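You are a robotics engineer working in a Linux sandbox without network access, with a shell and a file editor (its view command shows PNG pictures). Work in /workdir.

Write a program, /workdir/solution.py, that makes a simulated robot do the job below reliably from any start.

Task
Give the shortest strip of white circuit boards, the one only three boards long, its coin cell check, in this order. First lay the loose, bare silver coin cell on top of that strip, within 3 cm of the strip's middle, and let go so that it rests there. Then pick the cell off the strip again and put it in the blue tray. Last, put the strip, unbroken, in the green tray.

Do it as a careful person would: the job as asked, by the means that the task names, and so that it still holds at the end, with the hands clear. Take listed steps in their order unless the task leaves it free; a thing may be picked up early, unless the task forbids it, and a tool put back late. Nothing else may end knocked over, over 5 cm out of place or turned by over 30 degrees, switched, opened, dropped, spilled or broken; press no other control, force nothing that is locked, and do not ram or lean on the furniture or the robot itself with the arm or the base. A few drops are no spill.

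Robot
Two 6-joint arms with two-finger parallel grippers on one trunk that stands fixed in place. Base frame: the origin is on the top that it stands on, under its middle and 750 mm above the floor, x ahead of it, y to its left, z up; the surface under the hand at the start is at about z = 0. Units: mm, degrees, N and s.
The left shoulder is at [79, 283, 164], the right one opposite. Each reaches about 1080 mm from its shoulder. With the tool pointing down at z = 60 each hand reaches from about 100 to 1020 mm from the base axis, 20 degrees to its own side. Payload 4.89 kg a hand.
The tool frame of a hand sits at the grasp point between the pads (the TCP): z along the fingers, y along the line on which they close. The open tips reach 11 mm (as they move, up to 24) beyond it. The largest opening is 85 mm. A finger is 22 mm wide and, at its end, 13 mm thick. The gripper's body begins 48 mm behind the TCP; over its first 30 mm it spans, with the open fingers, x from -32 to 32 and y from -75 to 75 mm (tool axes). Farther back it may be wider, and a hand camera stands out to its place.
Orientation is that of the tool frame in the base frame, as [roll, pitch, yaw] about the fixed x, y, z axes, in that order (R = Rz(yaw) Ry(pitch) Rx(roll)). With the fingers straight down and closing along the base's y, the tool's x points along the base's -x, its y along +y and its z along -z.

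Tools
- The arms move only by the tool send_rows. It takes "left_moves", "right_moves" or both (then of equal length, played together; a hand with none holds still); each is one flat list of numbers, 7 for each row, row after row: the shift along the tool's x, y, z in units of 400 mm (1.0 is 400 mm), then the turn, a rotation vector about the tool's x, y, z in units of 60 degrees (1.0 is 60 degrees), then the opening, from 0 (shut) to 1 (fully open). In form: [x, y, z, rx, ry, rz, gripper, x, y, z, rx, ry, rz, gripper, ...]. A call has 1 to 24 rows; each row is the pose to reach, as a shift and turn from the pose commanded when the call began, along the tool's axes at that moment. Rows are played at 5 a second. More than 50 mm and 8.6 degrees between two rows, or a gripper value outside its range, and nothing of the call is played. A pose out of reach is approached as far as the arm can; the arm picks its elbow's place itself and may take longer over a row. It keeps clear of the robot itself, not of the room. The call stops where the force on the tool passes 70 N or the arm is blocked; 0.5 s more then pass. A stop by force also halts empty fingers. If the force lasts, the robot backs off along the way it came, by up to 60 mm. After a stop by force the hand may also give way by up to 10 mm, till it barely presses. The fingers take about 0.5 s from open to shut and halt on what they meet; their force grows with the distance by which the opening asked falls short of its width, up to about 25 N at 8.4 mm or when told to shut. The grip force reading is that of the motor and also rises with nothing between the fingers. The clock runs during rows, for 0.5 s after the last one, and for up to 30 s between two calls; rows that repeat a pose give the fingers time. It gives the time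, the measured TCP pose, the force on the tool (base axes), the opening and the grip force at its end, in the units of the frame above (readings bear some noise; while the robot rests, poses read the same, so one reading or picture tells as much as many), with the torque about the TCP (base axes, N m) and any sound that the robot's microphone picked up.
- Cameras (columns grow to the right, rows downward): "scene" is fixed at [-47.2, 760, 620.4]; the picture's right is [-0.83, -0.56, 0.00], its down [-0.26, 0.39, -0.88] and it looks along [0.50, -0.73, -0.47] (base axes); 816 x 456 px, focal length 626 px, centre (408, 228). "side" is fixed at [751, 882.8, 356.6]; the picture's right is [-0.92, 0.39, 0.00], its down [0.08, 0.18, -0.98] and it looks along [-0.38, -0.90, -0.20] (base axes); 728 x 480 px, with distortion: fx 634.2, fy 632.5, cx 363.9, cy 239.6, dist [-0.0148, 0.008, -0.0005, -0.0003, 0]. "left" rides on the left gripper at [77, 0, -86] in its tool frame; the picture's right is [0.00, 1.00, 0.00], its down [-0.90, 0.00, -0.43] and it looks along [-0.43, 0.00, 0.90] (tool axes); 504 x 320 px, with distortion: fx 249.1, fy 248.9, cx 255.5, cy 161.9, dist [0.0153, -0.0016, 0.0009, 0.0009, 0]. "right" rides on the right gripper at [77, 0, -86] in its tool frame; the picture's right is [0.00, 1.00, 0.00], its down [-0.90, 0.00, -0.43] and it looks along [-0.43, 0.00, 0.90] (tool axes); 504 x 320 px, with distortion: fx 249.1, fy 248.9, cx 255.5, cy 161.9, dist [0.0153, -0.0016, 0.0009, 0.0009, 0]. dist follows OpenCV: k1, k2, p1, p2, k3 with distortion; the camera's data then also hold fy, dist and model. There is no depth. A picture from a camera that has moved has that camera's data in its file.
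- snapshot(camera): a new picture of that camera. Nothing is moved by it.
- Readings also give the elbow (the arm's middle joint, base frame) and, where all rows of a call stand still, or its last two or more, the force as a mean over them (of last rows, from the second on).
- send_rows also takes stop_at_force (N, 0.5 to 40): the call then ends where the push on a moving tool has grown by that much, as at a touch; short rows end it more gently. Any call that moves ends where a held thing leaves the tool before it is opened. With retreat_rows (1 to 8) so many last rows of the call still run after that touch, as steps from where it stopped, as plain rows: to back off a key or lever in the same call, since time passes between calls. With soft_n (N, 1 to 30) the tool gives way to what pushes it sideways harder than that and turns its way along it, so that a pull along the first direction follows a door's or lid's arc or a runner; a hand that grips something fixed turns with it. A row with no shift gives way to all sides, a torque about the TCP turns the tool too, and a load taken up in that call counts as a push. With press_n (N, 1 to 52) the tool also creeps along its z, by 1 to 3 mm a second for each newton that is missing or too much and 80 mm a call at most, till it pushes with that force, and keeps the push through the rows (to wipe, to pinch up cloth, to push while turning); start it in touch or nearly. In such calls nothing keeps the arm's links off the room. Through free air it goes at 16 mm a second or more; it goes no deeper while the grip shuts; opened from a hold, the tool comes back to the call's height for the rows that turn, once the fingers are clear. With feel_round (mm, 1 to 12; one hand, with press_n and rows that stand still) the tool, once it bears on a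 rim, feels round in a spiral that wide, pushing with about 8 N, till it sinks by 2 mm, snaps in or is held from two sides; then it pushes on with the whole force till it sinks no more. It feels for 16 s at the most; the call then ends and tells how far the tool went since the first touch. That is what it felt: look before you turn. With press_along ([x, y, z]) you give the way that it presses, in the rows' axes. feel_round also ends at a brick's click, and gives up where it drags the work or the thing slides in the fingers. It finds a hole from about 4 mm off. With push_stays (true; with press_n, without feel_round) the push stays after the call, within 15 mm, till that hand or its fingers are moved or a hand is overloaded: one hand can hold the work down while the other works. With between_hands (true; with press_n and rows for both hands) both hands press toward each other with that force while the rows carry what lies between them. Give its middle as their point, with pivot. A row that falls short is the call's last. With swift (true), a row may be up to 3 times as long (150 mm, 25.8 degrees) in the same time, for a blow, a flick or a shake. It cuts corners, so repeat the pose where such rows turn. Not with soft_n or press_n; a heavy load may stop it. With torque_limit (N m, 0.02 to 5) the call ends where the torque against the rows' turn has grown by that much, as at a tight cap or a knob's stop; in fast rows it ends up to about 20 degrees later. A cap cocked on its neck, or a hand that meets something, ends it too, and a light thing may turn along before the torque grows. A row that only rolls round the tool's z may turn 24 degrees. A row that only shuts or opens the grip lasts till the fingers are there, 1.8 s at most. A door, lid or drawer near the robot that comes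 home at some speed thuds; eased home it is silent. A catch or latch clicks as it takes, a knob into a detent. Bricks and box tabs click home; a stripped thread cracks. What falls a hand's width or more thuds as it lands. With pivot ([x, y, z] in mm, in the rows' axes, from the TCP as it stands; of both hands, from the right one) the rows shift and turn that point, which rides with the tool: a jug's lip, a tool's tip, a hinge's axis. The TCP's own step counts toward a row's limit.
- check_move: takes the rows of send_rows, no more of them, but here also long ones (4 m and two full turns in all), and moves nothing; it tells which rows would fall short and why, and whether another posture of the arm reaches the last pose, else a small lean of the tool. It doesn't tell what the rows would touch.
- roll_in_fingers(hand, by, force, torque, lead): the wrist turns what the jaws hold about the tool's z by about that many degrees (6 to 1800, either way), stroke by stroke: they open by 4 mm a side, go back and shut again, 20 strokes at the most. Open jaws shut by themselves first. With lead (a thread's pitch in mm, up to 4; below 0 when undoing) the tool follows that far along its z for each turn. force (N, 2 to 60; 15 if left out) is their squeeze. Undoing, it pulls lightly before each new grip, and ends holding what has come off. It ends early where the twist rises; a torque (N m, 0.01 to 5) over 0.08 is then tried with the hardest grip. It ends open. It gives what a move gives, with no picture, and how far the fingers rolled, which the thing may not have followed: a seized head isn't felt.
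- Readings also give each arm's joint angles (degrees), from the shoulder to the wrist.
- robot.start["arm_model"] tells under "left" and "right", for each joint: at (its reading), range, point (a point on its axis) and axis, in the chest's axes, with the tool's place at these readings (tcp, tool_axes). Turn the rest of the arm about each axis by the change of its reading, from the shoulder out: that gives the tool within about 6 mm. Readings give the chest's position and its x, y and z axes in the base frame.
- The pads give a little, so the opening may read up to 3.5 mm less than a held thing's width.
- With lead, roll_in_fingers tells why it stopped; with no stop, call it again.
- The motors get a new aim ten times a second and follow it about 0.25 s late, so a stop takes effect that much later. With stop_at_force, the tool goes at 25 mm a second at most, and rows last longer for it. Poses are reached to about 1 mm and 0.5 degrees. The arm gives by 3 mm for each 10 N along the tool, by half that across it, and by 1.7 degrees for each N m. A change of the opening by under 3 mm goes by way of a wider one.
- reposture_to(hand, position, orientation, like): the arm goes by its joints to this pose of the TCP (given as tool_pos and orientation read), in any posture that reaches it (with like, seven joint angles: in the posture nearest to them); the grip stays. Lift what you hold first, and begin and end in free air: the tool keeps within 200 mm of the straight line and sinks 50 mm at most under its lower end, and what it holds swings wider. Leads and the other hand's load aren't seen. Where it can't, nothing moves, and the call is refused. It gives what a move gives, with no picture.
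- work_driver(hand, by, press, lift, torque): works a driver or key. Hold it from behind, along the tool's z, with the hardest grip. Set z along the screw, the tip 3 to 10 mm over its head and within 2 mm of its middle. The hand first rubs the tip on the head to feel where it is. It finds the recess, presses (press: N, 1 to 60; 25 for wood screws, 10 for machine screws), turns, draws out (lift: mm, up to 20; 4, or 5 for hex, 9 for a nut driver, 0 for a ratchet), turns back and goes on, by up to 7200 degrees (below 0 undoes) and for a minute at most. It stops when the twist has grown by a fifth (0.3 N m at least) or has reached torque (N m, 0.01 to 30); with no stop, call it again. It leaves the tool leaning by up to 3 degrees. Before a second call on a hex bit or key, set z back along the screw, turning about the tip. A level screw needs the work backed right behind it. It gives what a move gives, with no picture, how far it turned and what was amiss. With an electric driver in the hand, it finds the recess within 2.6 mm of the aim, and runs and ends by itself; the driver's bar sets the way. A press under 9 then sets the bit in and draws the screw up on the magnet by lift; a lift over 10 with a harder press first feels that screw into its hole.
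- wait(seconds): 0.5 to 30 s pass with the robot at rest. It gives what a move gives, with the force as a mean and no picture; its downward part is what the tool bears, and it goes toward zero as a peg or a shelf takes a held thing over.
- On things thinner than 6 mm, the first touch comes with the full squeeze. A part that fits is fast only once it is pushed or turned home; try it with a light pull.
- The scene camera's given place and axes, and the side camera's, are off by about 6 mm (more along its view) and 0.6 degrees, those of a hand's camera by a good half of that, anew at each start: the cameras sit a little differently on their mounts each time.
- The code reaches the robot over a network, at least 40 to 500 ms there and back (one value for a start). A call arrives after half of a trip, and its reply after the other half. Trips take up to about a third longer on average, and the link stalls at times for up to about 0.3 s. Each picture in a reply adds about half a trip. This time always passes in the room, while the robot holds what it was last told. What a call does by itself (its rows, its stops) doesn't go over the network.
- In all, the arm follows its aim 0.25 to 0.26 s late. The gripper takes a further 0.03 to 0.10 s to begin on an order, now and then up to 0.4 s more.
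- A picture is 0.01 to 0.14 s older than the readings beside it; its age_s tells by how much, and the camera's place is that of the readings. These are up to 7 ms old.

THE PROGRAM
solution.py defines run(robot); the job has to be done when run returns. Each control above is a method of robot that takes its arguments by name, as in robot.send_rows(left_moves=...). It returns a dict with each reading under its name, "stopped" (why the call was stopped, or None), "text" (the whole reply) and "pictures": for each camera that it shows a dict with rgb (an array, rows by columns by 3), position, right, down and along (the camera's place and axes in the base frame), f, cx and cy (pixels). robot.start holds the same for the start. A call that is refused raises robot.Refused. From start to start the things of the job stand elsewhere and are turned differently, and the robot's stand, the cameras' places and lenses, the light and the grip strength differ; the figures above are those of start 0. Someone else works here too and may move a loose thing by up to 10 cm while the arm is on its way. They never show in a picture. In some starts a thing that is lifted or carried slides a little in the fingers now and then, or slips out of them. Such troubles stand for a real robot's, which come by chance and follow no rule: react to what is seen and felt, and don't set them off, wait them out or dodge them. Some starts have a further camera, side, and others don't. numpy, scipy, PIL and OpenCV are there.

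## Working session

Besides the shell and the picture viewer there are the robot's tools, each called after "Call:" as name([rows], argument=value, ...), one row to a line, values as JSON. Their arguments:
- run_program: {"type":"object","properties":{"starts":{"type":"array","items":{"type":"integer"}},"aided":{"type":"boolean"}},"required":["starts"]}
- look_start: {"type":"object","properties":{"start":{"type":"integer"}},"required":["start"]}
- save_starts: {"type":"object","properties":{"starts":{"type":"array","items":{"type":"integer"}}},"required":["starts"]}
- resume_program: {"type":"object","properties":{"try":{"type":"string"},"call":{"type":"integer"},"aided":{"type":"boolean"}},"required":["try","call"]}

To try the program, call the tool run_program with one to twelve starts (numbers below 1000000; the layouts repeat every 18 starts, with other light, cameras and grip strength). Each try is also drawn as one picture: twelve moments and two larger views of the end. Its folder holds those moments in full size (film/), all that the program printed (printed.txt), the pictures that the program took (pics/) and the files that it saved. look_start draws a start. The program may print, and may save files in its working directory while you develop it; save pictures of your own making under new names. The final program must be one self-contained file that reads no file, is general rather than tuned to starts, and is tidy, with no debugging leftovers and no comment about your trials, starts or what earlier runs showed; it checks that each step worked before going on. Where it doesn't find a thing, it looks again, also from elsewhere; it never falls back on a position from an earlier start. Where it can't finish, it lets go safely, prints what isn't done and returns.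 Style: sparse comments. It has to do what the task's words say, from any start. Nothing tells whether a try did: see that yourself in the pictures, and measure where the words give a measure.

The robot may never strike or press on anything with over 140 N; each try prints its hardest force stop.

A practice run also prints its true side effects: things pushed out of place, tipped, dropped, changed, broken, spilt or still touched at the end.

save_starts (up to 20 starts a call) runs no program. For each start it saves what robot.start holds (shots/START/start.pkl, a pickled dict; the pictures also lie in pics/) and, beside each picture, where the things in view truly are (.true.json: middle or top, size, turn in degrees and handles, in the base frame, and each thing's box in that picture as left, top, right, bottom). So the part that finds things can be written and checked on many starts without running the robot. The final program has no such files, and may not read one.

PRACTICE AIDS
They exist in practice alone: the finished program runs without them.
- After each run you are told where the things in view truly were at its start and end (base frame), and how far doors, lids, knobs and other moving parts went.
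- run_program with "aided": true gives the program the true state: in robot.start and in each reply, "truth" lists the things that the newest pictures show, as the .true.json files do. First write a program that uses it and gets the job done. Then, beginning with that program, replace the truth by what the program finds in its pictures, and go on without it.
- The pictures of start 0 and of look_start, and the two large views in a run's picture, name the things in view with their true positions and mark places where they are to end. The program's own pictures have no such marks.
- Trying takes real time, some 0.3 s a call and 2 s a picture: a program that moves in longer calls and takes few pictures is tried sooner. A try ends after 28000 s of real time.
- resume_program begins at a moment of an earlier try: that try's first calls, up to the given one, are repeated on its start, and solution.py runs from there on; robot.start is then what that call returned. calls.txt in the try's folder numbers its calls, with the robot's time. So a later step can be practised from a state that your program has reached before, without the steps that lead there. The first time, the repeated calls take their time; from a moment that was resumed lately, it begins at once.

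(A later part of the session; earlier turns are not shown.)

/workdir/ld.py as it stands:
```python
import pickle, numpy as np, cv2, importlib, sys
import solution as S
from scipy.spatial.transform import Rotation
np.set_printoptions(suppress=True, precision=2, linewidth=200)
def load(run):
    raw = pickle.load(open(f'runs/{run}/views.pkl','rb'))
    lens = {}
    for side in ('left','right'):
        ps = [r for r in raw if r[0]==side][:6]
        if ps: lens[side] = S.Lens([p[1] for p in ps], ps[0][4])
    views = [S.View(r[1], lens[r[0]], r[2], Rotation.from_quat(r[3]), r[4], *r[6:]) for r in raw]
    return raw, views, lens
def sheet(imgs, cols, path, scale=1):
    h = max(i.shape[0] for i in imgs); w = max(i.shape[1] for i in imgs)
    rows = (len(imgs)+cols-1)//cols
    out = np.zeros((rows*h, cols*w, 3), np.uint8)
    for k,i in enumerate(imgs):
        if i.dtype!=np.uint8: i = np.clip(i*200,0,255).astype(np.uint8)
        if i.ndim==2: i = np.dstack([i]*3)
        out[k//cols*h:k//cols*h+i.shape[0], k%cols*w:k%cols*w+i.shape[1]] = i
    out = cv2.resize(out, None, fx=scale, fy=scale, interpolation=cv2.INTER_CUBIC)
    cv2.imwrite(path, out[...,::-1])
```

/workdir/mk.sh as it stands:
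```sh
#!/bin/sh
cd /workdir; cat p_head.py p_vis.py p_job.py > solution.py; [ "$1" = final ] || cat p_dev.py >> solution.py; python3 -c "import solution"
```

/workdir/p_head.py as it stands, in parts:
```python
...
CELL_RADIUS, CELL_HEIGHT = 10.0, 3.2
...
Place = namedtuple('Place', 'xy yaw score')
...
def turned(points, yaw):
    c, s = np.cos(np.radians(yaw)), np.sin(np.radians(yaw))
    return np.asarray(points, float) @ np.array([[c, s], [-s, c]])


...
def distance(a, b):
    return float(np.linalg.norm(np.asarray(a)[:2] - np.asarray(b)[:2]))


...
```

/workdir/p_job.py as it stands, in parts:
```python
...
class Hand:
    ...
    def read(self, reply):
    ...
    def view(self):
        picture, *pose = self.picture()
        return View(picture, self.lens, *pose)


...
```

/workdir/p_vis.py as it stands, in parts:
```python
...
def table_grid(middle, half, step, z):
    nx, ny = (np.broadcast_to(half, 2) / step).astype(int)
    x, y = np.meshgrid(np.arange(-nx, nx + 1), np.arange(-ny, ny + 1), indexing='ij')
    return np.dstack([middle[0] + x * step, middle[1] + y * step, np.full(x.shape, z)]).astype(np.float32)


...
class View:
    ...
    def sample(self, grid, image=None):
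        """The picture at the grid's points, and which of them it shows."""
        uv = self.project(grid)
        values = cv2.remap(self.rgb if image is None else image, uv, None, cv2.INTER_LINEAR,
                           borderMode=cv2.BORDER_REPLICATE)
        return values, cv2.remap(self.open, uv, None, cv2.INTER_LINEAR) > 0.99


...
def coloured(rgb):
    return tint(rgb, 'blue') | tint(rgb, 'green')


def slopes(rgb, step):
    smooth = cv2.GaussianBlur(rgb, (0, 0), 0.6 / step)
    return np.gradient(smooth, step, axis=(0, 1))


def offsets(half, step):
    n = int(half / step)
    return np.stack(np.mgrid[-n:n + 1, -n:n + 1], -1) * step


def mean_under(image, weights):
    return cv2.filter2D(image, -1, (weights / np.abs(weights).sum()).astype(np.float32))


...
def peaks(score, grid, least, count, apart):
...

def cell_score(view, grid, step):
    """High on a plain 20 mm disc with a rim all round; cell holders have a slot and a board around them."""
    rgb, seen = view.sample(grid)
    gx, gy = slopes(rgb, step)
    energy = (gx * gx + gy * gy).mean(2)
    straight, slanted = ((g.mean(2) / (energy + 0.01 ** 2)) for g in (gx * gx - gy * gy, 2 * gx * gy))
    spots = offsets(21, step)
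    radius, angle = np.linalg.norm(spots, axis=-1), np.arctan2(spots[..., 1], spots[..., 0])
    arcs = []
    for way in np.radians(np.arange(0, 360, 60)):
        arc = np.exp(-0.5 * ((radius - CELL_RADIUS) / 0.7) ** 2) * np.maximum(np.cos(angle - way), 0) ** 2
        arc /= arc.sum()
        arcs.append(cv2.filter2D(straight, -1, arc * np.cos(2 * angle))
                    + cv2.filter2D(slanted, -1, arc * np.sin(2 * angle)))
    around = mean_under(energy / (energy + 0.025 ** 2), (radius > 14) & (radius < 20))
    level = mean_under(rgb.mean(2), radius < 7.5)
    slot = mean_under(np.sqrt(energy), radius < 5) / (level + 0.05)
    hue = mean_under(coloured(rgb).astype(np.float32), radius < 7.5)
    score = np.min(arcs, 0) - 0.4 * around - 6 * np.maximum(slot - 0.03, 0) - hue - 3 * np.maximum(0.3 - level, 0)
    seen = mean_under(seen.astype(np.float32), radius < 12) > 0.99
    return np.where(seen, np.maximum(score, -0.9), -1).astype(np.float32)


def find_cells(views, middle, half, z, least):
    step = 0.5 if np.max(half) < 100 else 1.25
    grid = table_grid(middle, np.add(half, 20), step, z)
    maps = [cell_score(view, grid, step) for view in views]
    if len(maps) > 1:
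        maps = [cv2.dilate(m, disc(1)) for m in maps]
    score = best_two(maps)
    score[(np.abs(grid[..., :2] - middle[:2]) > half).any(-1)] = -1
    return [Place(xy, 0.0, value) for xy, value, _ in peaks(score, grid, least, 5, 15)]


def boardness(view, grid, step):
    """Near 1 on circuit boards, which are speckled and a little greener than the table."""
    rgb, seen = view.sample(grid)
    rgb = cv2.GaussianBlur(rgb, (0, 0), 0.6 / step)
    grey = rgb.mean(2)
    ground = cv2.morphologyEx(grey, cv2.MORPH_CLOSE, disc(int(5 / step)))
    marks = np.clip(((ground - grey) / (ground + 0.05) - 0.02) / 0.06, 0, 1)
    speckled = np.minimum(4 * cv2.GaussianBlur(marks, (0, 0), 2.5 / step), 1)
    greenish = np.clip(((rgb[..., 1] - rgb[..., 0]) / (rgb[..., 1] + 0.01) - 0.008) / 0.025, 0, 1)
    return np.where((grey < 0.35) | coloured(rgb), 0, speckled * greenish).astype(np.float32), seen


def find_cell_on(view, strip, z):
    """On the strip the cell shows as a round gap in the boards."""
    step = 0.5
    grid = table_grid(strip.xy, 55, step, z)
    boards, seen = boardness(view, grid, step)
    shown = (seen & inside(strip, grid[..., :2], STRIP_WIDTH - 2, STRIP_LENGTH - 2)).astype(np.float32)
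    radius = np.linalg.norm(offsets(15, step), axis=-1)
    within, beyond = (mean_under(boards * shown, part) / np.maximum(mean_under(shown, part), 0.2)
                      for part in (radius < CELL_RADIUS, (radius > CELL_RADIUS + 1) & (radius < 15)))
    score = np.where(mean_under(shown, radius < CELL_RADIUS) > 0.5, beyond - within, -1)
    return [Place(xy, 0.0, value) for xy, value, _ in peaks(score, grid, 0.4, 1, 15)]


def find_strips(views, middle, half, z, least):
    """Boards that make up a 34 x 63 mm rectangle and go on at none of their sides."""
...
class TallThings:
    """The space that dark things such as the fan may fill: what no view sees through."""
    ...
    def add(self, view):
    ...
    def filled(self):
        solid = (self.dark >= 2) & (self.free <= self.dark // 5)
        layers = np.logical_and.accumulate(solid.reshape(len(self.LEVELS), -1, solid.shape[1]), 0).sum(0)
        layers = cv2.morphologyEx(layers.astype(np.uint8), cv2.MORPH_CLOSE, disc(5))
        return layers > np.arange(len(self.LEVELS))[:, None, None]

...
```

View /workdir/v/a.png

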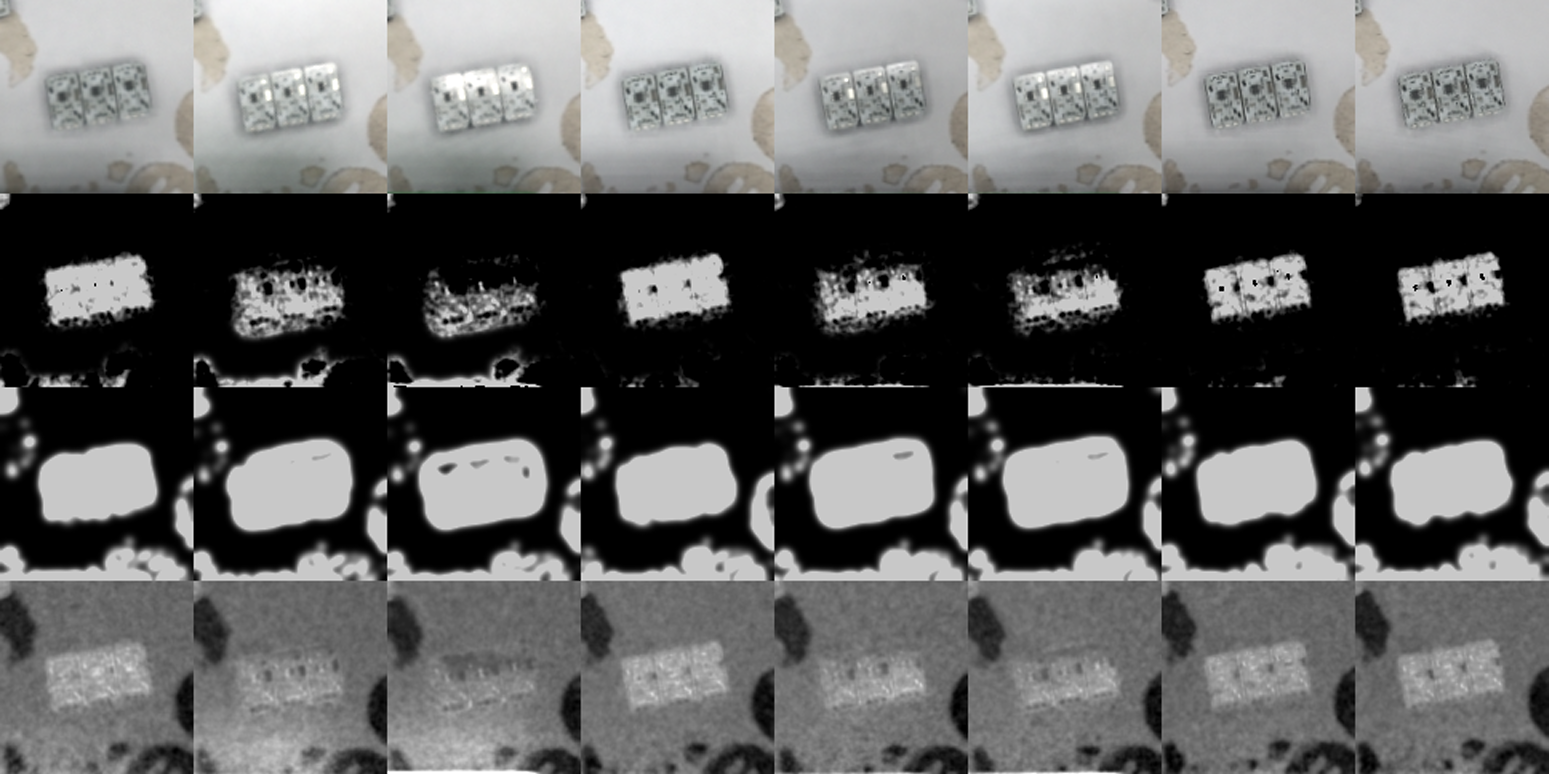

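```bash
cd /workdir; cat > t7.py <<'E'
from ld import *
import t1
def boardness2(view, grid, step):
    rgb, seen = view.sample(grid)
    rgb = cv2.GaussianBlur(rgb, (0, 0), 0.6 / step)
    grey = rgb.mean(2)
    ground = cv2.GaussianBlur(grey, (0, 0), 1.8 / step)
    rough = cv2.GaussianBlur(np.minimum(np.abs(grey - ground) / (ground + 0.05), 0.04), (0, 0), 1.5 / step)
    soft = cv2.GaussianBlur(rgb, (0, 0), 1.2 / step)
    green = (soft[..., 1] - soft[..., 0]) / (soft[..., 1] + 0.01)
    return np.where((ground < 0.3) | S.coloured(rgb), 0, np.clip((rough - 0.008) / 0.012, 0, 1) * np.clip((green + 0.025) / 0.025, 0, 1)).astype(np.float32), seen
if __name__=='__main__':
    ims=[];b=[]
    for s,idx in ((1,(12,15,20)),(3,(12,15,19)),(0,(12,15))):
        raw, views, lens = load(f'008_start{s}')
        for i in idx:
            st=np.array(raw[i][5]['shortest circuit board strip'][0][:2])
            g = S.table_grid(st, 60, 1., 6)
            b.append(boardness2(views[i],g,1.)[0])
    raw, views, lens = load(f'007_start5')
    for i in (12,15,16,18,21,22,26,7):
        st=np.array(raw[i][5]['shortest circuit board strip'][0][:2])
        g = S.table_grid(st, 60, 1., 6)
        m,seen=boardness2(views[i],g,1.); ims.append(views[i].sample(g)[0]); b.append(m*seen+.3*~seen)
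    sheet(b+ims,8,'v/a.png',1.6)
    old=S.boardness
    for s in range(12):
        V,T,lens=t1.load(s); sp=np.array(T['shortest circuit board strip']['centre'][:2]); o=''
        for f in (old,boardness2):
            S.boardness=f
            o+=' | '+str([(p.xy-sp).round(0).tolist()+[p.yaw,round(p.score,2)] for p in S.find_strips(V[:9],S.WORK_MIDDLE,S.WORK_HALF,6,0.0)[:2]+S.find_strips(V[11:],sp,40,6,0.0)[:1]])
        print(s,o)
E
python3 t7.py
```

```text
0  | [[-2.0, -1.0, 10.0, 0.6], [72.0, 325.0, 40.0, 0.33], [-2.0, 0.0, 10.0, 0.76]] | [[-2.0, -1.0, 10.0, 0.57], [-76.0, -75.0, -80.0, 0.32], [-2.0, 0.0, 14.0, 0.67]]
1  | [[0.0, 1.0, 10.0, 0.74], [-80.0, -143.0, -70.0, 0.42], [0.0, 1.0, 8.0, 0.78]] | [[0.0, 1.0, 10.0, 0.59], [-82.0, -143.0, -70.0, 0.4], [-2.0, 1.0, 10.0, 0.71]]
2  | [[0.0, -1.0, 10.0, 0.64], [78.0, 325.0, 40.0, 0.31], [-1.0, 0.0, 10.0, 0.73]] | [[0.0, -1.0, 10.0, 0.62], [-78.0, -77.0, -90.0, 0.32], [-1.0, 0.0, 10.0, 0.71]]
3  | [[-2.0, -3.0, 10.0, 0.61], [94.0, 373.0, 10.0, 0.33], [0.0, -1.0, 10.0, 0.78]] | [[0.0, -1.0, 20.0, 0.56], [-82.0, -145.0, -80.0, 0.39], [-1.0, -1.0, 10.0, 0.66]]
4  | [[0.0, -1.0, 10.0, 0.67], [76.0, 321.0, 70.0, 0.37], [-1.0, 0.0, 8.0, 0.81]] | [[2.0, -1.0, 10.0, 0.6], [-40.0, 277.0, 60.0, 0.41], [-1.0, 0.0, 10.0, 0.69]]
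5  | [[-2.0, 3.0, 10.0, 0.66], [-80.0, -75.0, -80.0, 0.31], [-2.0, 1.0, 10.0, 0.75]] | [[0.0, 3.0, 10.0, 0.58], [-84.0, -141.0, -50.0, 0.34], [-2.0, 1.0, 12.0, 0.72]]
6  | [[2.0, -1.0, 10.0, 0.7], [2.0, -363.0, -10.0, 0.35], [1.0, -1.0, 10.0, 0.78]] | [[2.0, -1.0, 10.0, 0.65], [-138.0, 361.0, -80.0, 0.38], [0.0, -1.0, 14.0, 0.74]]
7  | [[0.0, 1.0, 10.0, 0.76], [-76.0, -75.0, -80.0, 0.37], [-1.0, 0.0, 8.0, 0.82]] | [[0.0, 1.0, 20.0, 0.62], [-140.0, 363.0, -80.0, 0.44], [-3.0, 0.0, 10.0, 0.72]]
8  | [[0.0, -1.0, 10.0, 0.66], [-256.0, -373.0, 80.0, 0.36], [-1.0, 0.0, 8.0, 0.79]] | [[0.0, -1.0, 20.0, 0.56], [-202.0, 375.0, -20.0, 0.36], [-1.0, 0.0, 12.0, 0.69]]
9  | [[0.0, -3.0, 10.0, 0.7], [-78.0, -79.0, -80.0, 0.34], [-1.0, -1.0, 8.0, 0.77]] | [[0.0, -1.0, 20.0, 0.56], [-76.0, -77.0, -80.0, 0.37], [-1.0, -1.0, 10.0, 0.71]]
10  | [[0.0, -3.0, 10.0, 0.7], [-76.0, -79.0, -80.0, 0.34], [-1.0, -2.0, 10.0, 0.77]] | [[0.0, -1.0, 10.0, 0.56], [-84.0, -147.0, -80.0, 0.41], [-1.0, -1.0, 12.0, 0.73]]
11  | [[2.0, -1.0, 10.0, 0.65], [-22.0, -377.0, -90.0, 0.36], [0.0, -1.0, 10.0, 0.81]] | [[0.0, -1.0, 10.0, 0.62], [-38.0, 277.0, 60.0, 0.43], [-2.0, 0.0, 6.0, 0.7]]
```

View /workdir/v/a.png

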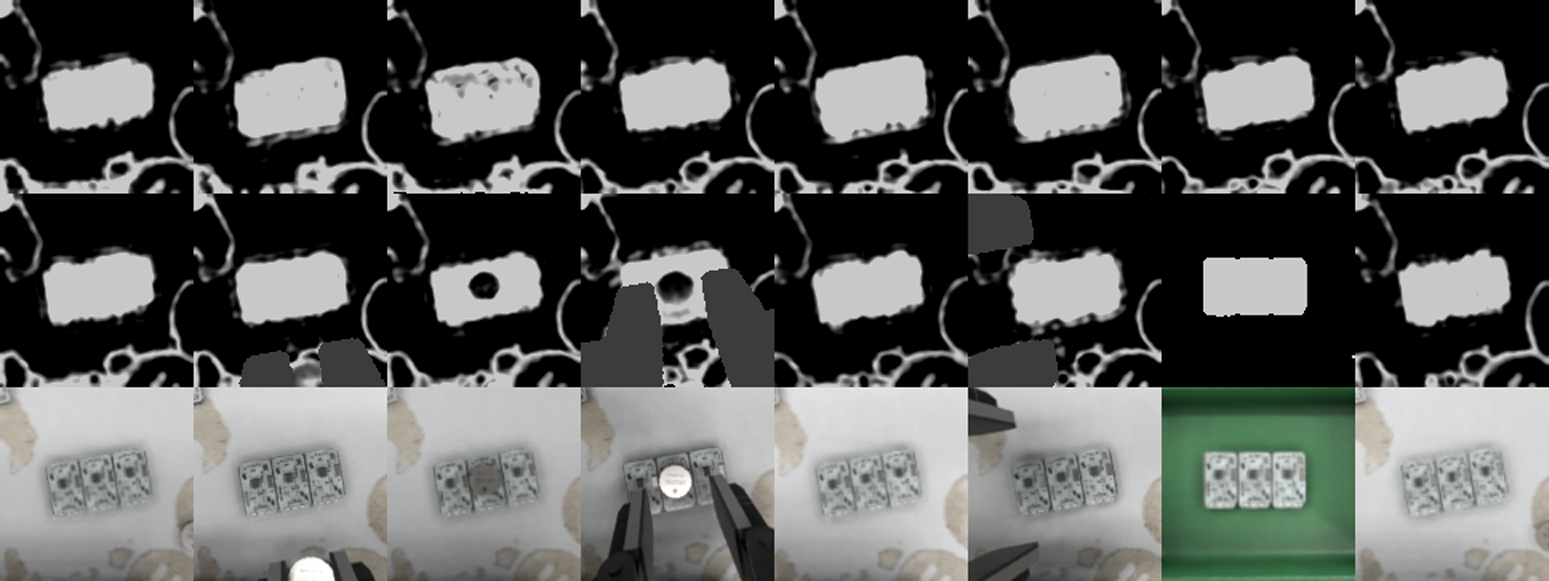

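```bash
cd /workdir; python3 - <<'E'
s=open('p_vis.py').read()
a=s.index('def boardness'); b=s.index('def find_cell_on')
s=s[:a]+'''def boardness(view, grid, step):
    """Near 1 on circuit boards: they are speckled, never brown like stains, and greenish unless they glare."""
    rgb, seen = view.sample(grid)
    rgb = blur(rgb, 0.6 / step)
    grey = rgb.mean(2)
    ground = blur(grey, 1.8 / step)
    rough = blur(np.minimum(np.abs(grey - ground) / (ground + 0.05), 0.04), 1.5 / step)
    soft = blur(rgb, 1.0 / step)
    green = (soft[..., 1] - soft[..., 0]) / (soft[..., 1] + 0.01)
    boards = np.interp(rough, (0.01, 0.022), (0, 1)) * np.interp(green, (-0.025, 0.0, 0.03), (0, 0.65, 1))
    return np.where((ground < 0.25) | coloured(rgb), 0, boards).astype(np.float32), seen


'''+s[b:]
s=s.replace('''def slopes(rgb, step):
    smooth = cv2.GaussianBlur(rgb, (0, 0), 0.6 / step)
    return np.gradient(smooth, step, axis=(0, 1))
''','''def blur(image, sigma):
    return cv2.GaussianBlur(image, (0, 0), sigma)


def slopes(rgb, step):
    return np.gradient(blur(rgb, 0.6 / step), step, axis=(0, 1))
''')
a=s.index('def cell_score'); b=s.index('def find_cells')
s=s[:a]+'''def rim_arcs(rgb, step):
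    """How well each sixth of a 20 mm circle lies on an edge, and the edges' strength."""
    gx, gy = slopes(rgb, step)
    energy = (gx * gx + gy * gy).mean(2)
    straight, slanted = (g.mean(2) / (energy + 0.01 ** 2) for g in (gx * gx - gy * gy, 2 * gx * gy))
    spots = offsets(13, step)
    radius, angle = np.linalg.norm(spots, axis=-1), np.arctan2(spots[..., 1], spots[..., 0])
    arcs = []
    for way in np.radians(np.arange(0, 360, 60)):
        arc = np.exp(-0.5 * ((radius - CELL_RADIUS) / 0.7) ** 2) * np.maximum(np.cos(angle - way), 0) ** 2
        arc /= arc.sum()
        arcs.append(cv2.filter2D(straight, -1, arc * np.cos(2 * angle))
                    + cv2.filter2D(slanted, -1, arc * np.sin(2 * angle)))
    return np.array(arcs), energy


def cell_score(view, grid, step):
    """High on a plain disc with a rim all round; cell holders have a slot and a board around them."""
    rgb, seen = view.sample(grid)
    arcs, energy = rim_arcs(rgb, step)
    radius = np.linalg.norm(offsets(21, step), axis=-1)
    around = mean_under(energy / (energy + 0.025 ** 2), (radius > 14) & (radius < 20))
    level = mean_under(rgb.mean(2), radius < 7.5)
    slot = mean_under(np.sqrt(energy), radius < 5) / (level + 0.05)
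    hue = mean_under(coloured(rgb).astype(np.float32), radius < 7.5)
    score = arcs.min(0) - 0.4 * around - 6 * np.maximum(slot - 0.03, 0) - hue - 3 * np.maximum(0.3 - level, 0)
    seen = mean_under(seen.astype(np.float32), radius < 12) > 0.99
    return np.where(seen, np.maximum(score, -0.9), -1).astype(np.float32)


def find_rim(view, middle, half, z):
    """The cell's outline alone, for when it lies in the hand's shadow where it is expected."""
    step = 0.5
    grid = table_grid(middle, half + 15, step, z)
    rgb, _ = view.sample(grid)
    arcs, _ = rim_arcs(rgb / np.median(rgb), step)
    score = np.where(np.linalg.norm(grid[..., :2] - middle, axis=-1) < half, (arcs.mean(0) + arcs.min(0)) / 2, -1)
    return [Place(xy, 0.0, value) for xy, value, _ in peaks(score, grid, 0.0, 1, 15)]


'''+s[b:]
s=s.replace("for part in (radius < CELL_RADIUS, (radius","for part in (radius < CELL_RADIUS - 1, (radius").replace("peaks(score, grid, 0.4, 1, 15)","peaks(score, grid, 0.0, 1, 15)")
open('p_vis.py','w').write(s)
E
./mk.sh; cat > t8.py <<'E'
from ld import *
import t1,glob,re
f=lambda L,c:' '.join('%.0f,%.0f%s:%.2f'%(*(p.xy-c),'/%.0f'%p.yaw if p.yaw else '',p.score) for p in L)
for run in sys.argv[1:]:
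    raw, views, lens = load(run); print('==',run)
    seenl=set(); o={'hover':[],'strip':[],'hole':[],'nohole':[],'norim':[]}
    for i,(r,v) in enumerate(zip(raw,views)):
        if i==11: o['survey']=[f(S.find_strips(views[:12],S.WORK_MIDDLE,S.WORK_HALF,6,0)[:2],np.array(r[5]['shortest circuit board strip'][0][:2]))]
        if i<12 or i>34: continue
        c=np.array(r[5]['coin cell'][0]); st=np.array(r[5]['shortest circuit board strip'][0]); sy=r[5]['shortest circuit board strip'][1]
        if r[2][2]<60 and S.distance(c,r[2])<15:
            o['hover'].append(f(S.find_rim(v,c[:2],8,c[2]+1.4),c[:2])); o['norim'].append(f(S.find_rim(v,c[:2]+S.turned((16,0),Rotation.from_quat(r[3]).as_euler('xyz',degrees=True)[2]),8,c[2]+1.4),c[:2]).split(':')[1])
        if S.distance(st,r[2])<35 and st[2]<10:
            if r[2][2]>60: o['strip'].append(f(S.find_strips([v],st[:2],20,st[2]+3,0)[:1],st[:2]))
            h=S.find_cell_on(v,S.Place(st[:2],sy,1),st[2]+6.2)
            if S.distance(c,st)<20 and c[2]<10: o['hole'].append(f(h,c[:2]))
            else: o['nohole'].append(f(h,c[:2]).split(':')[-1])
    for k,v in o.items():
        if v: print('  ',k,' | '.join(v))
E
python3 t8.py 007_start5 008_start0 008_start1 008_start2 008_start3 008_start4 008_start6
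```

```text
== 007_start5
   hover 0,0:0.93 | -0,-0:0.91
   strip -2,1/10:0.78 | -1,1/12:0.79 | -1,1/12:0.75 | -1,2/12:0.74 | -2,-2/12:0.81 | -1,1/8:0.75 | -2,-2:0.92
   hole -0,1:0.91 | -1,2:0.88 | -1,-1:0.68
   nohole 0.19 | 0.25 | 0.32 | 0.13 | 0.13
   norim 0.17 | 0.29
   survey 0,1/10:0.65 -86,-143/-80:0.33
== 008_start0Traceback (most recent call last):
  File "/workdir/t8.py", line 12, in <module>
    o['hover'].append(f(S.find_rim(v,c[:2],8,c[2]+1.4),c[:2])); o['norim'].append(f(S.find_rim(v,c[:2]+S.turned((16,0),Rotation.from_quat(r[3]).as_euler('xyz',degrees=True)[2]),8,c[2]+1.4),c[:2]).split(':')[1])
                                                                                  ~~~~~~~~~~~~~~~~~~~~~~~~~~~~~~~~~~~~~~~~~~~~~~~~~~~~~~~~~~~~~~~~~~~~~~~~~~~~~~~~~~~~~~~~~~~~~~~~~~~~~~~~~~~~~~~~~~~~~~~~~~~~^^^
IndexError: list index out of range
```

```bash
cd /workdir; python3 - <<'E'
from ld import *
ims=[]
for s,fan in ((0,(363,115)),(1,(413,16)),(3,(413,165)),(6,(413,115))):
    raw, views, lens = load(f'008_start{s}')
    t=S.TallThings()
    for v in views[:14]: t.add(v)
    top=t.filled().sum(0)
    g=t.grid[:top.shape[0]]
    i,j=[int(round((fan[k]-g[0,0,k])/4)) for k in (0,1)]
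    part=top[i-50:i+62,j-50:j+62]
    im=cv2.applyColorMap((part*18).astype(np.uint8),cv2.COLORMAP_TURBO)[...,::-1]
    im=np.ascontiguousarray(cv2.resize(im,None,fx=4,fy=4,interpolation=cv2.INTER_NEAREST))
    o=g[i-50,j-50,:2]-2
    box=S.turned([(-60,-19),(60,-19),(60,19),(-60,19)],92)+fan-o
    cv2.polylines(im,[box[:,::-1].astype(np.int32)],True,(255,255,255),1)
    c=np.array(raw[13][5]['coin cell'][0][:2])-o; cv2.circle(im,(int(c[1]),int(c[0])),10,(255,255,255),1)
    ims.append(im)
sheet(ims,4,'v/a.png',0.9)
E
```

```text
(no output)
```

View /workdir/v/a.png

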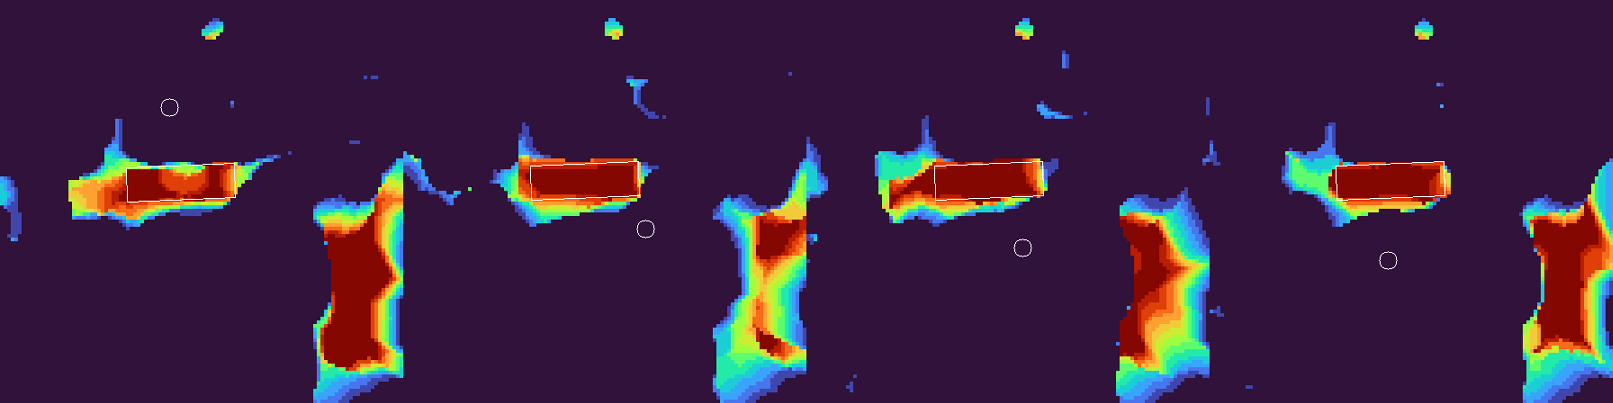

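```bash
cd /workdir; sed -i "s/.split(':')\[1\])/.split(':')[-1])/" t8.py; python3 t8.py 008_start0 008_start1 008_start2 008_start3 008_start4 008_start6
```

```text
== 008_start0
   hover 1,0:0.62 | 1,0:0.61 | 0,-0:0.57 | 1,0:0.61 | -0,-1:0.59 | -0,-0:0.64 | 0,0:0.66
   strip -2,0/10:0.76 | -2,0/10:0.79 | -3,0/10:0.78 | -2,0/10:0.78 | -2,0/10:0.79 | -3,0/10:0.78 | -2,0/10:0.78 | -2,0/10:0.78
   nohole 0.18 | 0.26 | 0.25 | 0.26 | 0.21 | 0.29 | 0.22 | 0.26
   norim  | 0.07 | 0.08 |  |  | 0.01 | 0.00
   survey 0,-3/10:0.56 -84,-145/-90:0.30
== 008_start1
   hover 0,-1:0.45 | 0,0:0.67 | 0,-1:0.47 | 0,-1:0.59 | 1,0:0.50 | 0,-1:0.49
   strip -1,1/10:0.79 | 3,-2/8:0.58 | 3,1/10:0.50 | 2,-1/14:0.43 | 1,1/10:0.79 | 3,1/10:0.77 | 3,1/12:0.78 | 2,-2/8:0.60 | 3,1/14:0.50
   nohole 0.14 | 0.17 | 0.21 | 0.24 | 0.12 | 0.27 | 0.27 | 0.18 | 0.21
   norim 0.14 | 0.27 | 0.10 | 0.01 | 0.15 | 0.17
   survey 0,1/10:0.65 -86,-143/-70:0.33
== 008_start2
   hover 1,0:0.81 | 1,0:0.85 | 2,-1:0.90
   strip -1,0/8:0.78 | -1,0/10:0.80 | -1,0/10:0.71 | -1,0/8:0.70 | -1,0/10:0.69 | 0,0/10:0.80 | 1,0/8:0.74 | 2,-1:0.94
   hole 0,-1:0.90 | 0,-0:0.91 | -2,-2:0.36
   nohole 0.09 | 0.12 | 0.13 | 0.13 | 0.08 | 0.07
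   norim 0.14 | 0.09 | 0.26
   survey 0,-1/10:0.67 114,443/20:0.28
== 008_start3
   hover 0,0:0.76 | 0,0:0.73 | 0,0:0.71 | 0,0:0.64 | 0,0:0.69 | 0,0:0.58
   strip -1,-1/10:0.79 | 1,0/12:0.58 | 0,1/14:0.51 | 1,0/10:0.60 | 1,0/12:0.58 | 0,1/14:0.57 | 2,0/12:0.50
   nohole 0.17 | 0.13 | 0.17 | 0.15 | 0.12 | 0.16 | 0.18
   norim 0.19 | 0.23 | 0.35 | 0.40 | 0.15 | 0.09
   survey 0,-1/10:0.68 -84,-145/-70:0.30
== 008_start4
   hover 0,1:0.39 | 1,-2:0.37 | -0,-0:0.91 | 0,-1:0.95 | -4,0:0.46
   strip -1,-1/10:0.79 | 1,-1/10:0.74 | 0,-1/12:0.74 | 2,1/12:0.72 | 2,1/10:0.62 | 2,-1/8:0.49 | 1,0/8:0.71 | 1,0/10:0.69 | 3,0/8:0.71 | -1,1/12:0.66 | 0,0:0.89
   hole 0,0:0.66 | -0,-0:0.91 | -0,0:0.89 | -1,-1:0.93
   nohole 0.19 | 0.11 | 0.13 | 0.17 | 0.13 | 0.16 | 0.11 | 0.05
   norim 0.27 | 0.14 | 0.32 | 0.17 | 0.16
   survey 0,-3/10:0.62 -254,-369/80:0.31
== 008_start6
   hover 0,0:0.64 | -0,1:0.43
   strip 0,-1/10:0.79 | 2,1/14:0.68 | -1,1/14:0.55 | 1,-1/8:0.70 | 0,-1/12:0.70 | -2,-1/12:0.72 | -2,-2/12:0.64 | -2,0:0.94
   hole 0,3:0.41 | 0,-2:0.88 | 0,-2:0.87 | -0,1:0.92
   nohole 0.13 | 0.11 | 0.19 | 0.19 | 0.10
   norim 0.09 | 0.18
   survey 2,-1/10:0.62 -82,-143/-80:0.31
```

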